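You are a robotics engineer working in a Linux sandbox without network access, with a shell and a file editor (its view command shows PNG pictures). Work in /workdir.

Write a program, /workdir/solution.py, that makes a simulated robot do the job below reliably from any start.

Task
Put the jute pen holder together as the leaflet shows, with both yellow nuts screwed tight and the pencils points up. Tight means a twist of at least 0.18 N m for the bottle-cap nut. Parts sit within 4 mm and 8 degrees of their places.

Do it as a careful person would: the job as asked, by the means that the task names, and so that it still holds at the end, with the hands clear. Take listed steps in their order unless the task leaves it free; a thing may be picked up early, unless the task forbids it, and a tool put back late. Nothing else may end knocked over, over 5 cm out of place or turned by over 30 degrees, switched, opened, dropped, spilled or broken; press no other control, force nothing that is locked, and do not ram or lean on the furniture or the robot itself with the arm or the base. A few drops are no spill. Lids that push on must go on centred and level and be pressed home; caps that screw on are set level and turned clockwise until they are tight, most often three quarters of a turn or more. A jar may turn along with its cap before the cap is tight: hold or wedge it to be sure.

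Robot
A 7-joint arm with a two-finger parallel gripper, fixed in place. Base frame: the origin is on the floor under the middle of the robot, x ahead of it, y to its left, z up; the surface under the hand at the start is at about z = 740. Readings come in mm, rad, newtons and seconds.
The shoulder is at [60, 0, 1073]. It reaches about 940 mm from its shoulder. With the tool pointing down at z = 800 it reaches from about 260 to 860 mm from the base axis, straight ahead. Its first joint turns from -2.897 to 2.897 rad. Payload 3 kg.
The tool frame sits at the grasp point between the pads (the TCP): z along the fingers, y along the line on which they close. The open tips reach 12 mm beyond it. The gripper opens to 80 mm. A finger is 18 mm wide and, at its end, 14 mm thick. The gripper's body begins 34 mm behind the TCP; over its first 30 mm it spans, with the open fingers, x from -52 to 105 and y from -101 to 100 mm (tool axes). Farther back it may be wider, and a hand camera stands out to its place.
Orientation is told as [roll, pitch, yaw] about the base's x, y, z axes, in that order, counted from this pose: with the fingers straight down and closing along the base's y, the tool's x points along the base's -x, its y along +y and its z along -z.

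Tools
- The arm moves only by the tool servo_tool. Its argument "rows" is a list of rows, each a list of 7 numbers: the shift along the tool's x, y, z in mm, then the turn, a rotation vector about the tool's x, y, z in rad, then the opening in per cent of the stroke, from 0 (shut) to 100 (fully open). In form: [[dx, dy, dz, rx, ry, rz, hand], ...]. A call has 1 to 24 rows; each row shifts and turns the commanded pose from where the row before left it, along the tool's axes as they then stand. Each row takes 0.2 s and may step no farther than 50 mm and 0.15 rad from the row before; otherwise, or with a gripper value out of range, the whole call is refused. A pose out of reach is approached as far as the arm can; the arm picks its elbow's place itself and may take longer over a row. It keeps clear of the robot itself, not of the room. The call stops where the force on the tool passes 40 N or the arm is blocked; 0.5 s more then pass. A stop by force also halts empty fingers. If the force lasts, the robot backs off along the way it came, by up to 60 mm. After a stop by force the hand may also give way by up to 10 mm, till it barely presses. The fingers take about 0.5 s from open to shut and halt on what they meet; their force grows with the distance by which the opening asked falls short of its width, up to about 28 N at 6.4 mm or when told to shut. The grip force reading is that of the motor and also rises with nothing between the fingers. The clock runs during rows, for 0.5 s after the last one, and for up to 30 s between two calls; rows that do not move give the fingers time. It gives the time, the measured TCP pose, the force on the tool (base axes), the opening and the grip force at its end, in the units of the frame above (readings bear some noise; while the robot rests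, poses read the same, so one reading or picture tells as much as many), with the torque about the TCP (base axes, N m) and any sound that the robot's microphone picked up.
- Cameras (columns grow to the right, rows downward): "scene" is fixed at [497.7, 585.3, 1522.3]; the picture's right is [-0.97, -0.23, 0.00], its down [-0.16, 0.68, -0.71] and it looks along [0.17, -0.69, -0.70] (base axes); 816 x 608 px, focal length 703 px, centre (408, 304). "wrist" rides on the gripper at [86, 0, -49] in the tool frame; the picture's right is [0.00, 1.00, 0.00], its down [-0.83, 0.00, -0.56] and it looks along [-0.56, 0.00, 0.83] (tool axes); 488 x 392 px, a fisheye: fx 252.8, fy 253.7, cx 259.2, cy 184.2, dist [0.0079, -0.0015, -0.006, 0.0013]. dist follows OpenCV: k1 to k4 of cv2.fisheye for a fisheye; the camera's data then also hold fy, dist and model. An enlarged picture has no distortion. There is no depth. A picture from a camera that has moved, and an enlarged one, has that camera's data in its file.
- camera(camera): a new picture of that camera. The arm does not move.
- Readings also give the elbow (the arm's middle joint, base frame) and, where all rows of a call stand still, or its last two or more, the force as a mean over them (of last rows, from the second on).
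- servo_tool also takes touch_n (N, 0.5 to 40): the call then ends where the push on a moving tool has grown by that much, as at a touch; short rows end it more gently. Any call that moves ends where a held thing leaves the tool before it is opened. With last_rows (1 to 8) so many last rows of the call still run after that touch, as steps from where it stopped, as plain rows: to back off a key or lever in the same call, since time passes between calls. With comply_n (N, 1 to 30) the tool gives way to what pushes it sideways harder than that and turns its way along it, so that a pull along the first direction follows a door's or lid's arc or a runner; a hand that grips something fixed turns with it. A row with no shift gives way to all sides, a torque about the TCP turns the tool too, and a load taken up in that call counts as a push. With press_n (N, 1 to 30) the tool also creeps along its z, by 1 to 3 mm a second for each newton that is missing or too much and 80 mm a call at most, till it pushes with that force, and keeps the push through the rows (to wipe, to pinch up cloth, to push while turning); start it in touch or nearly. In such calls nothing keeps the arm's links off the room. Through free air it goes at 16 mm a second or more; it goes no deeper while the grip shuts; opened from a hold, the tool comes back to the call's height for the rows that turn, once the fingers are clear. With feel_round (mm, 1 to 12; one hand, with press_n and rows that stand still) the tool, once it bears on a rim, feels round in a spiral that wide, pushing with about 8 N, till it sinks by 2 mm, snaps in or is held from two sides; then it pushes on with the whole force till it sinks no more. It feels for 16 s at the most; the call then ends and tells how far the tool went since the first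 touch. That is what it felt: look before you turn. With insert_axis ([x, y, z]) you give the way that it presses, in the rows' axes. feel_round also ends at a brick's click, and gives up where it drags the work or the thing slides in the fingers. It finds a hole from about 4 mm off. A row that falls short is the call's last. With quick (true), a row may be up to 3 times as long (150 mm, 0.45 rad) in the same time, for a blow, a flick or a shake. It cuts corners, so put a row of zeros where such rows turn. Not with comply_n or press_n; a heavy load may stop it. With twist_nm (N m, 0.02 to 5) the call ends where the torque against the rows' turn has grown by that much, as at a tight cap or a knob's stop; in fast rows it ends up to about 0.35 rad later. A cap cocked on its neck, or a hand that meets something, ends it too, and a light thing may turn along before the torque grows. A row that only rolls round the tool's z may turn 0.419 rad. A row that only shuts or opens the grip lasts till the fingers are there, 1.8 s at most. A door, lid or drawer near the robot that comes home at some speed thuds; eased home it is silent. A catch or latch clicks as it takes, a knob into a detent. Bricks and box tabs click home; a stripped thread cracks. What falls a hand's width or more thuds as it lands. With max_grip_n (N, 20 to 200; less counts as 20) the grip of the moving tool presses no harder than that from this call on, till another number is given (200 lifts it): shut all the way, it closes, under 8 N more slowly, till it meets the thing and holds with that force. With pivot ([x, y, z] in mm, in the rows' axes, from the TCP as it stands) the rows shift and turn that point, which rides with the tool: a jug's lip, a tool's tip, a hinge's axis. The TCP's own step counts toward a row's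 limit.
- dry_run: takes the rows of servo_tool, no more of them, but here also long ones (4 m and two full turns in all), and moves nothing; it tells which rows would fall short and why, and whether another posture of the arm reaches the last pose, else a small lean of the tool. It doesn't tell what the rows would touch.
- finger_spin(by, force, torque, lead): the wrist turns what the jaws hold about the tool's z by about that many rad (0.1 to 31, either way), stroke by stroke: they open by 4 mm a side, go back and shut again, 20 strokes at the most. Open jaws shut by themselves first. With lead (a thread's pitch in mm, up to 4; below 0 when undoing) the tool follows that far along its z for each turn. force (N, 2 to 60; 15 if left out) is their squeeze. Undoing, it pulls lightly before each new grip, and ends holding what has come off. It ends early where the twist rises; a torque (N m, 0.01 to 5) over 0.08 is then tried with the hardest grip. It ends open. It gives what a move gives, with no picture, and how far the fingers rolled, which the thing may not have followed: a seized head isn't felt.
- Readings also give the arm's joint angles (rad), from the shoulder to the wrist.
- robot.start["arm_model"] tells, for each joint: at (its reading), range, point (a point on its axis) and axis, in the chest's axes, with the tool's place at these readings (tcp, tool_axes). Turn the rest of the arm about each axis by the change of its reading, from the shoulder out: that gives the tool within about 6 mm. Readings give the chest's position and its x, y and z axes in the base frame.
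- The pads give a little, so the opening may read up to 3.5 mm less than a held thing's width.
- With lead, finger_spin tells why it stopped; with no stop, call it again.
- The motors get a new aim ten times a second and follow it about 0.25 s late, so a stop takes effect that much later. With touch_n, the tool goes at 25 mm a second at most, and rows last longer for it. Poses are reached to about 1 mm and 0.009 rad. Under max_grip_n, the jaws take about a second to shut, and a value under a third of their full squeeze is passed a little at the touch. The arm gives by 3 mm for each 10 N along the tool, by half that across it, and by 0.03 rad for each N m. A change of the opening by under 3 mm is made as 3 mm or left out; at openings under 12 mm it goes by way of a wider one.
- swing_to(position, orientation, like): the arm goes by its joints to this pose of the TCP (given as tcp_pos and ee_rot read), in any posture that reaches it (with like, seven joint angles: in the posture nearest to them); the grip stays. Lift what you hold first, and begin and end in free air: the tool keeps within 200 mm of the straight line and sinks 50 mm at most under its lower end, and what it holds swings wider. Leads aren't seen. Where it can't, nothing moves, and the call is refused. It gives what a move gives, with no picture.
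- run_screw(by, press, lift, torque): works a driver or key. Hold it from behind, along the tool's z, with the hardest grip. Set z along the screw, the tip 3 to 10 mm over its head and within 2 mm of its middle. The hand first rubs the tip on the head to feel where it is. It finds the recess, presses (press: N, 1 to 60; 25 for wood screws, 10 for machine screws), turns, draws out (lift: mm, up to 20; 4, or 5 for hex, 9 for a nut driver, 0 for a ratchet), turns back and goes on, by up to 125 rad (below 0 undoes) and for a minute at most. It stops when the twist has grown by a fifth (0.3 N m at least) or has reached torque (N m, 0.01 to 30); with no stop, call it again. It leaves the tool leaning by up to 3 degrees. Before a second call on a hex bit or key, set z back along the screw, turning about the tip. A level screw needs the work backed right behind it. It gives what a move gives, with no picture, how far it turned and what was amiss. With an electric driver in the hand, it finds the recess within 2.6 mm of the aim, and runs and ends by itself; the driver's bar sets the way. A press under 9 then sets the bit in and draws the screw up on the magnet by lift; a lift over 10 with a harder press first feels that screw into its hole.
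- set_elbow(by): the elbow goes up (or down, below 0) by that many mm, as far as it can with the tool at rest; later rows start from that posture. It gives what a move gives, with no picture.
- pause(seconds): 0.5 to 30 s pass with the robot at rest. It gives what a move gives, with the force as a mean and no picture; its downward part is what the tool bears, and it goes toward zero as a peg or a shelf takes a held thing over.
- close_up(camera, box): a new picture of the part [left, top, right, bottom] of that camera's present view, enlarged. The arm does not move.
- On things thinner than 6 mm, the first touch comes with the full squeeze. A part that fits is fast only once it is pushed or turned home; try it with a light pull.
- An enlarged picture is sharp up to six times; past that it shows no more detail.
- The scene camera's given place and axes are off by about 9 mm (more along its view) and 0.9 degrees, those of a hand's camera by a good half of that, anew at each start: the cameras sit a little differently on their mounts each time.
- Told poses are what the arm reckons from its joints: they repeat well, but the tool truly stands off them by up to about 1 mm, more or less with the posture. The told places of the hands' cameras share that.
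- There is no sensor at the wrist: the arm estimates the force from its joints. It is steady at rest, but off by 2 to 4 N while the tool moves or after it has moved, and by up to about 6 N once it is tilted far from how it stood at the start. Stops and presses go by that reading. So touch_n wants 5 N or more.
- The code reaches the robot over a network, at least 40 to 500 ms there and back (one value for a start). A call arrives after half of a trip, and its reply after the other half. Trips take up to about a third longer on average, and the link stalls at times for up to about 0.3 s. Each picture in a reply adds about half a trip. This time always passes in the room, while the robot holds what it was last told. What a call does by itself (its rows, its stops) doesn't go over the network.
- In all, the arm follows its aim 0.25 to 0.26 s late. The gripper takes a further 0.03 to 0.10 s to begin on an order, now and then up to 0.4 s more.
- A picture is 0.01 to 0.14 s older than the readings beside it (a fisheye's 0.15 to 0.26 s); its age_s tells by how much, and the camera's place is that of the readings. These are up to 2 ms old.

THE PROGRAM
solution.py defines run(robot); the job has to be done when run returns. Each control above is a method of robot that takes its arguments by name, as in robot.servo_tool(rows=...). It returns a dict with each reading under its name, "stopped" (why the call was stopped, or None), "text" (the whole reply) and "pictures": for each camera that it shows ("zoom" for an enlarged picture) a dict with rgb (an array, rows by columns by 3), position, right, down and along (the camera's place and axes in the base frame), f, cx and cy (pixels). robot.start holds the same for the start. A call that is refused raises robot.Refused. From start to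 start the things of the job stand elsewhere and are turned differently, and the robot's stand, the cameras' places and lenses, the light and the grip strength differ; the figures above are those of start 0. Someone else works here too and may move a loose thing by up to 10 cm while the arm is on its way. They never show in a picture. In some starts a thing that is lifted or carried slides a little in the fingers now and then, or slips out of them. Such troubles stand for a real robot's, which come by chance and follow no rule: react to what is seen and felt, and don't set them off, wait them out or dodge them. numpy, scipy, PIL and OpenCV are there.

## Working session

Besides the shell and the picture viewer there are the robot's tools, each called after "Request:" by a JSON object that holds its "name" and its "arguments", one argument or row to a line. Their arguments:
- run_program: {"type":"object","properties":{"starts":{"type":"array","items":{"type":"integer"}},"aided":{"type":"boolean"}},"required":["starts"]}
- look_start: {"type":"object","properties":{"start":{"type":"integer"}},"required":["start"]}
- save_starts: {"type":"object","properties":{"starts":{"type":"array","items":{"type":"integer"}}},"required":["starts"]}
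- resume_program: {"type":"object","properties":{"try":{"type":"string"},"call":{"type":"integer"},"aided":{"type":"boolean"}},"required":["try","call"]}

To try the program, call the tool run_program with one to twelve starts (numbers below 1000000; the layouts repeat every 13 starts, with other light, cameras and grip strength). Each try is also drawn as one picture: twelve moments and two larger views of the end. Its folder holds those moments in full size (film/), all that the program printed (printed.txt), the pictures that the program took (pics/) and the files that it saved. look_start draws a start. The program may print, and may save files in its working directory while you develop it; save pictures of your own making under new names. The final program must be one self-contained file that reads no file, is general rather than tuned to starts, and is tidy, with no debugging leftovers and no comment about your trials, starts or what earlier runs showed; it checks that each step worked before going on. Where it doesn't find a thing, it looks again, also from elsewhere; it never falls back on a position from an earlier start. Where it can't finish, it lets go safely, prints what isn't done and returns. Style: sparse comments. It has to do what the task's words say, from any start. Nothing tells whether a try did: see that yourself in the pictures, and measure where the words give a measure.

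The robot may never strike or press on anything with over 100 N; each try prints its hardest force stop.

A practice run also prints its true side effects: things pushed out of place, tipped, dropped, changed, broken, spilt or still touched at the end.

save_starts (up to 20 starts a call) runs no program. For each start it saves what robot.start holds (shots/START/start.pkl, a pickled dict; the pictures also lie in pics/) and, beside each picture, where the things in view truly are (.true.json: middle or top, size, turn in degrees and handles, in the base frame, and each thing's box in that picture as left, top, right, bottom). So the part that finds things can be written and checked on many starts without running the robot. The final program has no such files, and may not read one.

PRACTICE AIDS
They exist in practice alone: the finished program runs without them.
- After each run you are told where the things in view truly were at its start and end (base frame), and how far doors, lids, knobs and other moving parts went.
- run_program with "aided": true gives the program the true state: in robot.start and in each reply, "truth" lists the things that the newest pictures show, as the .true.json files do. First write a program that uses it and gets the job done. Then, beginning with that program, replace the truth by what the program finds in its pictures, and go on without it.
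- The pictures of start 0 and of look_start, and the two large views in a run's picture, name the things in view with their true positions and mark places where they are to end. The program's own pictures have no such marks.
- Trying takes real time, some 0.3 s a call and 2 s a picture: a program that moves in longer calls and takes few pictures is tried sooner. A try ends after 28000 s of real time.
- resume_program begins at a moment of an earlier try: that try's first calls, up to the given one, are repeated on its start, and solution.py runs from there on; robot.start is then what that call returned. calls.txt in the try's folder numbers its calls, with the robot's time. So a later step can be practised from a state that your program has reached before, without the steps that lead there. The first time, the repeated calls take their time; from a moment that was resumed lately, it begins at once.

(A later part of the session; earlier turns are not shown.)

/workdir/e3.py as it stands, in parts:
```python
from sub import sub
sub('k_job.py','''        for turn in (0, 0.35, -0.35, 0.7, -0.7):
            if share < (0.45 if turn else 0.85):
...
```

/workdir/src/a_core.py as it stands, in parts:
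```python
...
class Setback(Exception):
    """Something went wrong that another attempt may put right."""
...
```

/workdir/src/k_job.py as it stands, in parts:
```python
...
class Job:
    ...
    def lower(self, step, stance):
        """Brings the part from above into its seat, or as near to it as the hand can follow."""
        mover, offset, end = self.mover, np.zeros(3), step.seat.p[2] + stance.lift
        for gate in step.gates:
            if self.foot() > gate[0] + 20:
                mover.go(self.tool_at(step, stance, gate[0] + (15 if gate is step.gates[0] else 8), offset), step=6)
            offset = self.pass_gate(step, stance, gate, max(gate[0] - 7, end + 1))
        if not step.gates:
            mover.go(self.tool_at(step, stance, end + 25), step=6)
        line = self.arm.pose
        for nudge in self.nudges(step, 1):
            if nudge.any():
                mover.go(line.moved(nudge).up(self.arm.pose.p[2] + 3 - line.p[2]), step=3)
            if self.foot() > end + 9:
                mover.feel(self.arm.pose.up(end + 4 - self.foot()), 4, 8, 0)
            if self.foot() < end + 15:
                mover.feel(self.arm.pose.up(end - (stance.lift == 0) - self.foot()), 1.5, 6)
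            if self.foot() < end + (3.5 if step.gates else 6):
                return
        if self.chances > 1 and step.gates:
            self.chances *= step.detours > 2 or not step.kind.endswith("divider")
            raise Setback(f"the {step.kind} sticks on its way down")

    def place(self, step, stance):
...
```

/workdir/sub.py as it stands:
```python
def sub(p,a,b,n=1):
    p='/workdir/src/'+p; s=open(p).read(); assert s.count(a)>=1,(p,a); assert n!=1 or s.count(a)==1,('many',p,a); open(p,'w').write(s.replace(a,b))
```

```bash
cd /workdir && python - <<'E'
from sub import sub
sub('k_job.py', '''        if self.chances > 1 and step.gates:
            self.chances *= step.detours > 2 or not step.kind.endswith("divider")
            raise Setback(f"the {step.kind} sticks on its way down")
''', '''        askew = step.kind.endswith("divider") and step.detours < 3
        if step.gates and (askew or self.chances > 1):
            self.chances *= not askew
            raise Setback(f"the {step.kind} sticks on its way down")
''')
E
cat sub.py; grep -n "askew" src/k_job.py; ls runs/053_start156/state*.pkl | tr '\n' ' '; cat x_div2.py; cat build.sh; python an.py 053_start156 | tail -12 | cut -c1-600
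```

```text
def sub(p,a,b,n=1):
    p='/workdir/src/'+p; s=open(p).read(); assert s.count(a)>=1,(p,a); assert n!=1 or s.count(a)==1,('many',p,a); open(p,'w').write(s.replace(a,b))
329:        askew = step.kind.endswith("divider") and step.detours < 3
330:        if step.gates and (askew or self.chances > 1):
331:            self.chances *= not askew
runs/053_start156/state0061.pkl runs/053_start156/state0086.pkl runs/053_start156/state0112.pkl runs/053_start156/state0138.pkl runs/053_start156/state0165.pkl runs/053_start156/state0202.pkl runs/053_start156/state0226.pkl runs/053_start156/state0277.pkl runs/053_start156/state0303.pkl runs/053_start156/state0364.pkl runs/053_start156/state0388.pkl runs/053_start156/state0415.pkl runs/053_start156/state0443.pkl runs/053_start156/state0470.pkl runs/053_start156/state0508.pkl runs/053_start156/state0536.pkl runs/053_start156/state0537.pkl runs/053_start156/state0560.pkl runs/053_start156/state0570.pkl runs/053_start156/state0630.pkl runs/053_start156/state0642.pkl runs/053_start156/state0680.pkl runs/053_start156/state0740.pkl runs/053_start156/state0800.pkl runs/053_start156/state0811.pkl runs/053_start156/state0883.pkl runs/053_start156/state0894.pkl runs/053_start156/state0917.pkl runs/053_start156/state0928.pkl runs/053_start156/state0957.pkl _LIM=[12,3000]
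def _experiment(job):
    while len(job.left)>3 and job.left[0].attempts<20 and job.scout.searches<3: job.attempt(job.left[0])
    job.stand_back()
#!/bin/bash
# build.sh [state.pkl|-] [experiment.py]
cd /workdir; cat src/[a-x]_*.py src/z_dev.py > solution.py
if [ -n "$1" ] && [ "$1" != "-" ]; then python - "$1" >> solution.py <<'P'
import sys,base64,zlib,re
print('_RESUME=(%d,%r)'%(int(re.findall(r'state(\d+)',sys.argv[1])[0]),base64.b64encode(zlib.compress(open(sys.argv[1],'rb').read())).decode()))
P
fi
[ -n "$2" ] && cat "$2" >> solution.py
python -c "import ast;ast.parse(open('/workdir/solution.py').read())" && echo built
 570 blue divider   |put c14.8 rm4.5 l2: 87 b73 76 o26 61 > 57 o41 STOP12 <touch error -4.7> 45(e2.7) o5 STOP12 <touch error -5.1> 63 o26 STOP13 <touch error -6.5> 53(e4.0) o16 STOP11 <touch error -3.6> 63 o23 STOP14 <touch error -6.6> 51(e3.8) o12 STOP11 <touch error -3.7> 41(e6.2) o6 STOP8 <touch error -0.7> 47(e7.0) o26 STOP9 <touch error -1.6> 60 o28 STOP13 <touch error -6.0> 44(e3.7) o11 STOP11 <touch error -3.6> <!!! SETBACK the blue divider does not pass the orange divider>
 630 blue divider   45(e6.1) |put c0.0 rm12.0 l0: 46(e5.9) low-0.4
 642 blue divider   c0.0+0.2 t-0 rm12.0 sl 147: 94 |put c0.2 rm6.2 l0: 91 b76 89 o56 83 > 87 o57 STOP10 <touch error -3.4> 88 o40 STOP13 <touch error -5.5> 76 o37 STOP13 <touch error -6.5> 77 o33 <!!! SETBACK the blue divider has slid in the fingers>
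 680 blue divider   |put c2.2 rm4.4 l0: 92 b74 89 o23 87 > 87 o54 STOP13 <touch error -5.5> 86 o50 STOP13 <touch error -6.1> 86 o38 STOP13 <touch error -5.8> 84 o48 STOP13 <touch error -5.7> 84 o41 STOP13 <touch error -6.5> 80 o50 STOP12 <touch error -4.8> 78 o12 STOP13 <touch error -5.8> 84 o42 STOP13 <touch error -5.9> 82 o46 STOP11 <touch error -4.2> 84 o45 STOP11 <touch error -4.1> <!!! SETBACK the blue divider does not pass the orange divider>
 740 blue divider   |put c2.2 rm6.9 l0: 44(e5.3) b73 43(e5.3) o60 87 > 86 o59 STOP13 <touch error -5.6> 81 o35 STOP12 <touch error -5.3> 84 o42 STOP13 <touch error -5.8> 79 o11 STOP12 <touch error -4.8> 82 o45 STOP13 <touch error -5.9> 83 o42 STOP12 <touch error -4.8> 83 o47 STOP13 <touch error -5.8> 82 o53 STOP13 <touch error -6.3> 75 o27 STOP13 <touch error -6.0> 86 o52 STOP12 <touch error -5.1> <!!! SETBACK the blue divider does not pass the orange divider>
 800 blue divider   45(e6.0) |put c0.4 rm12.0 l0: 77 low0.0
 811 blue divider   c0.0+0.4 t-0 rm12.0 sl 190: 92 |put c0.2 rm6.2 l0: 92 b76 87 o67 88 > 88 o67 STOP5 <touch error 2.0> 37(e6.0) o59 STOP8 <touch error -0.7> 38(e7.1) o44 STOP8 <touch error -0.7> 36(e7.7) o51 STOP9 <touch error -2.3> 34(e10.3) o28 STOP8 <touch error -1.5> 32(e11.9) o48 STOP8 <touch error -1.2> 35(e12.5) o47 STOP9 <touch error -1.9> 33(e14.0) o43 STOP5 <touch error 2.3> 32(e12.2) o32 STOP5 <touch error 2.0> 34(e10.5) o40 STOP9 <touch error -1.9> <!!! SETBACK the blue divider does not pass the orange divider>
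 883 blue divider   |put c0.5 rm4.4 l2: 45(e6.3) b66 31(e12.1) o82 82 85 o55 <!!! SETBACK the blue divider has slid in the fingers>
 894 blue divider   |put c2.7 rm3.9 l4: 89 b93 87 o50 82 > 88 o44 STOP10 <touch error -3.1> 86 o38 STOP10 <touch error -3.3> 80 o26 <!!! SETBACK the blue divider has slid in the fingers>
 917 blue divider   85 |put c3.8 rm4.2 l4: 82 low4.6
 928 blue divider   c0.0+0.6 t-0 rm12.0 sl 147: 92 |put c2.2 rm6.0 l0: 91 b73 86 o69 87 > 82 o68 STOP9 <touch error -2.3> 88 o56 <!!! SETBACK the blue divider has slid in the fingers>
 957 blue divider   |put c2.5 rm4.9 l2: 91 b75 87 o53 STOP7 <touch error -0.1> 88 o56 86 > 90 o61 STOP10 <touch error -2.7> 83 o55 STOP13 <touch error -6.1> 82 o9 STOP9 <touch error -1.7> 44(e4.7) o27 STOP10 <touch error -3.0> 18(e14.0) <!!! SETBACK the blue divider does not sit in the hand as it should>
```

```bash
cd /workdir && ./build.sh runs/053_start156/state0470.pkl x_div2.py
```

```text
built
```

Request:
{"name": "resume_program", "arguments": {
  "try": "053_start156",
  "call": 470,
  "aided": true
}}

```text
start 156: the program ran to its end; ended at 863 s after 73 calls; force stops 0; side effects: none; picture: runs/055_start156/film.png
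truly, at the start (base frame, mm): marble pen holder base middle [678.0, -79.0, 773.0], turned -136.0 degrees; tall twine-wound can middle [807.0, 162.0, 798.0], turned -94.0 degrees; short twine-wound can middle [900.0, 121.0, 775.0], turned -110.0 degrees; white cotton reel middle [697.0, 173.0, 757.0], turned -174.0 degrees; white cotton reel middle [531.0, -177.0, 757.0], turned 7.0 degrees; plywood yoke middle [764.0, -166.0, 758.0], turned -134.0 degrees; red bangle middle [349.0, -275.0, 746.0], turned -34.0 degrees; green bangle middle [675.0, -253.0, 746.0], turned 59.0 degrees; green bangle middle [418.0, -29.0, 746.0], turned 107.0 degrees; red bangle middle [680.0, -404.0, 746.0], turned -27.0 degrees; orange divider middle [879.0, 7.0, 772.0], turned -134.0 degrees; blue divider middle [911.0, -23.0, 772.0], turned -134.0 degrees; red colouring pencil middle [594.0, -307.0, 758.0], turned 136.0 degrees; yellow colouring pencil middle [617.0, -334.0, 758.0], turned -44.0 degrees; blue colouring pencil middle [567.0, -281.0, 758.0], turned -44.0 degrees; bottle-cap nut middle [494.0, 71.0, 747.0], turned -160.0 degrees
truly, at the end (base frame, mm): marble pen holder base middle [677.0, -79.0, 773.0], turned -136.0 degrees; tall twine-wound can middle [713.0, -68.0, 816.0], turned -109.0 degrees; short twine-wound can middle [665.0, -112.0, 793.0], turned -75.0 degrees; white cotton reel middle [763.0, -17.0, 775.0], turned 170.0 degrees; white cotton reel middle [613.0, -164.0, 775.0], turned -59.0 degrees; plywood yoke middle [689.0, -90.0, 794.0], turned -136.0 degrees; red bangle middle [664.0, -114.0, 815.0], turned -88.0 degrees; green bangle middle [711.0, -67.0, 815.0], turned 163.0 degrees; green bangle middle [665.0, -112.0, 803.0], turned 11.0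 degrees; red bangle middle [712.0, -69.0, 803.0], turned -3.0 degrees; orange divider middle [664.0, -112.0, 816.0], turned -137.0 degrees; blue divider middle [664.0, -112.0, 816.0], turned -46.0 degrees; red colouring pencil middle [594.0, -307.0, 758.0], turned 136.0 degrees; yellow colouring pencil middle [617.0, -334.0, 758.0], turned -44.0 degrees; blue colouring pencil middle [567.0, -281.0, 758.0], turned -44.0 degrees; bottle-cap nut middle [613.0, -164.0, 804.0], turned 157.0 degrees
calls 543 clock 862.6 left 3 setbacks 0
```

```bash
cd /workdir; python an.py 055_start156 | cut -c1-700; echo; python an.py 053_start156 | grep -E "^ (470|508|536)" | cut -c1-700
```

```text
##### 055_start156

 470 orange divider c0.8+0.7 t18 rm12.0 sl 32: 99 |put c0.4 rm2.8 l0: 87(e1.8) b80 81 s81 71 > low47.3 b91 85 True
 501 orange divider 86
 502 blue divider   c1.4+1.4 t-38 rm12.0 sl 23: 98 |put c0.5 rm4.3 l0: 85 b65 67 o95 61 > 53 o80 53 > low47.6 b91 91 True
 539 orange divider 80
 540 blue divider   92
 541 orange divider 80

 470 orange divider c0.8+0.7 t18 rm12.0 sl 32: 97 |put c0.3 rm2.9 l0: 88 b79 83(e2.2) s97 82(e3.7) > <stopped: stopped in row 3: the force on the tool passed its limit at 4> STOP28 STOP32 STOP26 STOP31 STOP26 STOP31 STOP25 STOP29 STOP26 STOP30 STOP24 STOP29 <!!! SETBACK the orange divider sticks on its way down>
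 508 orange divider |put c0.2 rm6.9 l0: 52 b78 59 s96 61 > STOP22 STOP26 STOP21 STOP25 STOP18 STOP23 STOP17 STOP22 STOP18 STOP22 STOP17 STOP20 low66.7 78 True
 536 orange divider 68
```

```bash
cd /workdir && rm -rf src_bak14 && cp -r src src_bak14 && cat src/[a-x]_*.py > solution.py && wc -l solution.py && awk 'length>120' solution.py | wc -l && python -m pyflakes solution.py 2>&1 | head; grep -n "#" solution.py | cut -c1-150; grep -n "print(\|open(\|pickle\|truth" solution.py
```

```text
2514 solution.py
0
python3.13: No module named pyflakes
20:# ---------------------------------------------------------------- geometry
101:# ---------------------------------------------------------------- kinematics
181:# ---------------------------------------------------------------- pictures
246:# ---------------------------------------------------------------- solids
383:# ---------------------------------------------------------------- the kit and the hand (mm)
468:# ---------------------------------------------------------------- fitting outlines
470:# hue and its tolerance in degrees, least and most saturation
684:# ---------------------------------------------------------------- arm and cameras
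826:# ---------------------------------------------------------------- searching the table
831:# paints that stand out by their brightness, and the size in pixels of the surroundings they are compared with
966:# ---------------------------------------------------------------- what stands where
1054:# ---------------------------------------------------------------- choosing grasps
1374:# ---------------------------------------------------------------- getting about
1520:# ---------------------------------------------------------------- finding things
1526:# places to look down on, in the frame of the yoke on its cradle
1599:        self.sure = 0.58    # the share of an outline that has to fit
1600:        self.searches = 0   # how often the missing part has been looked for
1932:# ---------------------------------------------------------------- the leaflet's steps
1972:# sideways tries for a part that meets something, in units of the play: towards the camera and across
1985:        self.grasp = None   # how the held part was taken
1986:        self.chances = 0    # tries left with this grip
1987:        self.astray = None  # a part whose place is in doubt
1988:        self.shaken = []    # fitted parts that a mishap may have upset
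2009:    # ------------------------------------------------------------ taking
2136:    # ------------------------------------------------------------ fitting
2152:            # One camera tells little of depth, so a part is taken to have sunk straight down unless more shows.
2319:        # Edge on, a divider does not show how high or how level it sits.
2380:    # ------------------------------------------------------------ screwing
2397:        # The hand springs back after a stop, so it always goes on clockwise, with the pads slipping if need be.
2433:    # ------------------------------------------------------------ the whole job
2349:    def reopen(self, thing):
2414:                self.reopen(nut)
2447:                self.reopen(self.shaken.pop())
2477:            print(f"Trying to {step}: {setback}.")
2499:            print(f"Trying to put a part down: {setback}.")
2512:            print(f"The robot refused a move: {refusal}.")
2514:    print(f"Not done: {undone}." if undone else "The pen holder is assembled.")
```

```bash
cd /workdir && cat src/a_core.py src/i_move.py
```

```text
"""Assembles the jute pen holder: cans, reels, yoke, nuts, bangles, dividers, pencils."""
import functools
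import itertools

import cv2
import numpy as np
from scipy import ndimage
from scipy.spatial import cKDTree
from scipy.spatial.transform import Rotation

EX, EY, EZ = np.eye(3)
DOWN = np.diag([-1.0, 1.0, -1.0])
DEG = np.pi / 180


class Setback(Exception):
    """Something went wrong that another attempt may put right."""


# ---------------------------------------------------------------- geometry

def unit(v):
    v = np.asarray(v, float)
    return v / np.maximum(np.linalg.norm(v, axis=-1, keepdims=True), 1e-12)


def wrap(angle):
    return (angle + np.pi) % (2 * np.pi) - np.pi


def rot(vector):
    x, y, z = vector
    angle = (x * x + y * y + z * z) ** 0.5
    if angle < 1e-12:
        return np.eye(3)
    k = np.array([[0, -z, y], [z, 0, -x], [-y, x, 0]]) / angle
    return np.eye(3) + np.sin(angle) * k + (1 - np.cos(angle)) * (k @ k)


def rotvec(matrix):
    return Rotation.from_matrix(matrix).as_rotvec()


def angle_between(a, b):
    return np.linalg.norm(rotvec(a.R.T @ b.R))


class Pose:
    def __init__(self, p=(0, 0, 0), R=None):
        self.p = np.array(p, float)
        self.R = np.eye(3) if R is None else np.array(R, float)

    def __mul__(self, other):
        return Pose(self.p + self.R @ other.p, self.R @ other.R)

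    def __call__(self, points):
        return np.asarray(points, float) @ self.R.T + self.p

    def inv(self):
        return Pose(-self.R.T @ self.p, self.R.T)

    def coordinates(self, points):
        """The x, y and z of points in this frame."""
        return [points @ axis - self.p @ axis for axis in self.R.T]

    def moved(self, shift):
        return Pose(self.p + shift, self.R)

    def up(self, height):
        return self.moved(EZ * height)

    def turned(self, angle, about):
        turn = rot(EZ * angle)
        return Pose(about + turn @ (self.p - about), turn @ self.R)

    def nudged(self, d):
        return self * Pose(d[:3], rot(d[3:6]))

    @property
    def yaw(self):
        return np.arctan2(self.R[1, 0], self.R[0, 0])

    @property
    def lean(self):
        return np.arccos(np.clip(abs(self.R[2, 2]), 0, 1))


def flat(x, y, z, yaw=0.0):
    return Pose((x, y, z), rot(EZ * yaw))


def tool_axes(yaw, tilt=0.0, roll=0.0):
    """Fingers down; a positive tilt lowers the camera's side."""
    return rot(EZ * yaw) @ rot(-EY * tilt) @ rot(EX * roll) @ DOWN


def reading_pose(reading):
    return Pose(reading["tcp_pos"], Rotation.from_euler("xyz", reading["ee_rot"]).as_matrix() @ DOWN)


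# ---------------------------------------------------------------- kinematics

ARM_STRETCHED, ARM_FOLDED, ARM_RADIUS, WRIST_OFFSET, WRIST_LENGTH = 719, 235, 62, 88, 207


class Kinematics:
    def __init__(self, start):
        model = start["arm_model"]
        chest = Pose(start["chest position"], np.array(start["chest axes"]).T)
        self.at = np.array(model["at"])
        self.range = np.array(model["range"])
        self.range[3, 0] = 0.45
        self.points = chest(model["point"])
        self.axes = unit(np.array(model["axis"]) @ chest.R.T)
        self.tool = reading_pose(start)
        self.shoulder = self.points[0]

    def forward(self, q):
        """The tool's pose and each joint's point and axis."""
        R, t = np.eye(3), np.zeros(3)
        points, axes = np.empty((7, 3)), np.empty((7, 3))
        for i in range(7):
            points[i], axes[i] = R @ self.points[i] + t, R @ self.axes[i]
            turn = rot(self.axes[i] * (q[i] - self.at[i]))
            t = t + R @ (self.points[i] - turn @ self.points[i])
            R = R @ turn
        return Pose(t, R) * self.tool, points, axes

    def solve(self, goal, q, margin=0.04, steps=40):
        """Joint angles near q that reach the goal, or None."""
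        q = np.array(q, float)
        low, high = self.range[:, 0] + margin, self.range[:, 1] - margin
        for _ in range(steps):
            pose, points, axes = self.forward(q)
            error = np.r_[(goal.p - pose.p) / 300, rotvec(goal.R @ pose.R.T)]
            if np.abs(error).max() < 1e-3:
                return q
            jacobian = np.vstack([np.cross(axes, pose.p - points).T / 300, axes.T])
            free = np.ones(7, bool)
            for _ in range(3):
                part = jacobian * free
                step = part.T @ np.linalg.solve(part @ part.T + 1e-3 * np.eye(6), error)
                stuck = ((q <= low) & (step < 0)) | ((q >= high) & (step > 0))
                if not stuck.any():
                    break
                free &= ~stuck
            q = np.clip(q + step * min(1, 0.4 / max(np.abs(step).max(), 1e-9)), low, high)
        return None

    def azimuth(self, point):
        return np.arctan2(point[1] - self.shoulder[1], point[0] - self.shoulder[0])

    def slack(self, goal):
        """How much farther (mm) the arm could stretch or fold at this pose."""
        x, y, z = goal.inv()(self.shoulder)
        length = np.hypot(np.hypot(x, y) - WRIST_OFFSET, z + WRIST_LENGTH)
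        return min(ARM_STRETCHED - length, length - ARM_FOLDED)

    def posture(self, goal):
        """Joint angles with the elbow up that reach the goal, or None."""
        if self.slack(goal) < 0:
            return None
        azimuth = self.azimuth(goal((0, 0, -WRIST_LENGTH)))
        roll = wrap(azimuth - np.arctan2(-goal.R[0, 1], goal.R[1, 1]) + 0.78) - 0.78
        return self.solve(goal, [azimuth, 0, 0, 2.1, 0, 1.0, np.clip(roll, -3.5, 1.95)])

    def strain(self, q):
        """Grows as a joint nears its limit or the wrist straightens."""
        room = np.minimum(q - self.range[:, 0], self.range[:, 1] - q)
        return 8 * np.maximum(0, 0.25 - np.delete(room, 3)).sum() + 4 * max(0, 0.35 - abs(q[5]))

    def limbs(self, q):
        """Middles of balls that cover elbow, forearm and wrist."""
        tool, points, axes = self.forward(q)
        elbow, wrist = points[3], points[5]
        return np.vstack([np.linspace(elbow, wrist, 5), elbow + np.outer(SIDES, 60 * axes[3]),
                          np.linspace((elbow + wrist) / 2 + 50 * axes[5], wrist + 72 * axes[5], 3),
                          tool([(0, 0, -200), (0, 0, -250)])])


# ---------------------------------------------------------------- getting about

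class Mover:
    """Takes the hand, and what it holds, from place to place without touching anything."""

    def __init__(self, arm, eyes, world):
        self.arm, self.kin, self.eyes, self.world = arm, arm.kin, eyes, world
        self.held = None

    def outline(self):
        """Points on the hand and its load, in the tool's frame."""
        points = [HAND_POINTS, *(solid.edges(EZ, 25)[0] for solid in fingers(self.arm.width))]
        return np.vstack(points + ([self.held.points()[::7]] if self.held else []))

    def check_grip(self):
        if self.held and not self.arm.holds():
            raise Setback(f"the {self.held.kind} slipped out")

    def feel(self, *args):
        done = self.arm.feel(*args)
        self.check_grip()
        return done

    def go(self, *poses, **options):
        arm = self.arm
        unhindered = arm.move(*poses, **options) or "blocked" in (arm.reading["stopped"] or "")
        self.check_grip()
        if not unhindered or np.linalg.norm(arm.pose.p - poses[-1].p) > 6 or angle_between(arm.pose, poses[-1]) > 0.2:
            self.world.mishaps.append(poses[-1])
            raise Setback("the way was blocked")

    def raised(self, pose, joints, level, points):
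        """The pose lifted till its lowest point is at that level, and moved in or out if the reach asks for it."""
        high = pose.up(max(0, self.world.table + level - pose(points)[:, 2].min()))
        outward = (high.p - self.kin.shoulder) * (1, 1, 0)
        for _ in range(40):
            if high.p[2] > pose.p[2] and self.kin.slack(high) < 3:
                high = high.moved(unit(outward) * 4 * np.sign(550 - np.linalg.norm(outward)))
        return high, self.kin.solve(high, joints)

    def inward(self, pose, joints, distance):
        """The pose drawn towards the middle of the bench."""
        pose = pose.moved(unit((self.world.middle - pose.p) * (1, 1, 0)) * distance)
        return pose, None if joints is None else self.kin.solve(pose, joints)

    def margin(self, a, b, sky, points):
        """By how much a swing between two postures has more room than it needs. Near its ends it needs little."""
        share = np.linspace(0, 1, int(np.abs(b - a).max() / 0.05) + 2)
        rooms = np.array([min(sky.room(self.kin.forward(q)[0](points)), self.world.arm_room(self.kin.limbs(q)))
                          for q in a + np.outer(share, b - a)])
        return (rooms - np.minimum(12, np.minimum(rooms[0] + 50 * share, rooms[-1] + 50 * share[::-1]) - 1)).min()

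    def route(self, goal, joints, sky, points):
        """Ways out from the hand's place and from the goal, between whose ends the arm can swing."""
        tops = [thing.points()[:, 2].max() - self.world.table for thing in self.world.loose]
        best, most = None, -12
        for detours in ((0, 0), (0, 110), (110, 0), (110, 110), (220, 220)):
            for level in range(int(max([50] + tops)) + 20, 340, 20):
                ends = [self.raised(*end, level, points) for end in ((self.arm.pose, self.arm.joints), (goal, joints))]
                (first, a), (last, b) = (self.inward(*end, detour) for end, detour in zip(ends, detours))
                if a is None or b is None:
                    continue
                headroom = min(sky.headroom(pose.moved((end.p - pose.p) * share)(points))
                               for pose, (end, _) in zip((first, last), ends) for share in np.linspace(0, 1, 8))
                margin = min(headroom - 12, self.margin(a, b, sky, points)) if headroom > 0 else -99
                if margin > most + 1 or margin > 0:
                    best, most = ([ends[0][0], first], b, ends[1][0]), margin
                if margin > 0:
                    return best
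        if not best:
            raise Setback("no free way was found")
        return best

    def swing(self, joints):
        """By the joints; a swing that bows out far goes in halves, so that its path is known."""
        arm = self.arm
        path = [self.kin.forward(q)[0] for q in np.linspace(arm.joints, joints, 13)]
        bow = np.array([pose.p for pose in path]) - np.linspace(path[0].p, path[-1].p, 13)
        if bow[:, 2].min() < -35 or np.linalg.norm(bow, axis=1).max() > 130:
            self.swing((arm.joints + joints) / 2)
            path = path[6:]
        if not arm.swing(path[-1], joints):
            self.go(*path[1:])
        self.check_grip()
        if np.linalg.norm(arm.pose.p - path[-1].p) > 15:
            raise Setback("the way was blocked")

    def travel(self, goal, joints=None, opening=None):
        arm = self.arm
        joints = self.kin.posture(goal) if joints is None else self.kin.solve(goal, joints)
        self.world.mishaps.append(goal)
        if joints is None:
            raise Setback("a place is out of reach")
        sky, points, start = self.world.skyline(), self.outline(), arm.pose
        turn = rotvec(start.R.T @ goal.R)
        line = [Pose(start.p + (goal.p - start.p) * t, start.R @ rot(turn * t)) for t in np.linspace(0, 1, 12)]
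        rooms = [sky.room(pose(points)) for pose in line]
        slight = np.linalg.norm((goal.p - start.p)[:2]) < 8 and np.linalg.norm(turn) < 0.05
        if np.abs(joints - arm.joints).max() > 0.5 or (min(rooms) < 12 and not slight):
            for _ in range(3):
                way_up, posture, over_goal = self.route(goal, joints, sky, points)
                expected = self.kin.solve(way_up[-1], arm.joints)
                if np.linalg.norm(way_up[-1].p - arm.pose.p) > 3:
                    self.go(*way_up, step=30, rest=0)
                if expected is None or np.abs(expected - arm.joints).max() < 0.12:
                    break
            self.swing(posture)
            if np.linalg.norm(over_goal.p - arm.pose.p) > 20:
                self.go(over_goal, step=30, rest=0)
        arm.opening = arm.opening if self.held else opening or arm.opening
        self.go(goal, step=25)
        self.world.mishaps.remove(goal)

    def carry(self, goal, joints):
        """Takes a load round the front of the base rather than across the open cans."""
        world, start = self.world, self.arm.joints
        ends = world.base.pose.inv()([self.arm.pose.p, goal.p])
        across = (np.abs(np.linspace(*ends, 50)[:, :2]) < 85).all(1)
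        for (u, v, _), share in zip(ends, (0.3, 0.8)):
            if v > -110 and across.any() and not across[[0, -1]].any():
                posture = start + (joints - start) * share
                corner = Pose(world.base.pose((np.sign(u) * 150, -110, ends[1, 2])), self.kin.forward(posture)[0].R)
                corner = corner.up(max(0, 20 - world.skyline().headroom(corner(self.outline()))))
                if self.kin.solve(corner, posture) is not None and not world.ill_luck(corner):
                    self.travel(corner, posture)
        self.travel(goal, joints)

    def vantage(self, points, distance, turn=0, tilt=-10, *without):
        """Goes where the camera sees the points well, as nearly as may be from the given side."""
        points = np.reshape(points, (-1, 3))
        centre, sky, outline = points.mean(0), self.world.skyline(), self.outline()
        options = []
        for t, lean, far in itertools.product((0, 35, -35, 70, -70, 115, -115, 160), (-20, 0, 18), (0, 60, 130)):
            axes = tool_axes(self.kin.azimuth(centre) + t * DEG, lean * DEG)
            pose = self.eyes.looking_at(centre, axes, distance + far)
            if self.kin.slack(pose) > 10 and sky.room(pose(outline)) > 25:
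                hidden = self.world.hidden(pose(EYE), points[::len(points) // 30 + 1], *without)
                cost = abs(wrap((t - turn) * DEG)) + abs(lean - tilt) / 40 + far / 80
                options.append((cost + 4 * hidden + 7 * self.world.ill_luck(pose), pose))
        for _, pose in sorted(options, key=lambda option: option[0]):
            joints = self.kin.posture(pose)
            if joints is not None and self.world.arm_room(self.kin.limbs(joints)) > 15:
                return self.travel(pose, joints)
        raise Setback("a place cannot be looked at")
```

```bash
cd /workdir && cp solution.py final_v2.py && md5sum solution.py final_v2.py
```

```text
173acb252dcdbc6fcd53eabd4c17494c  solution.py
173acb252dcdbc6fcd53eabd4c17494c  final_v2.py
```

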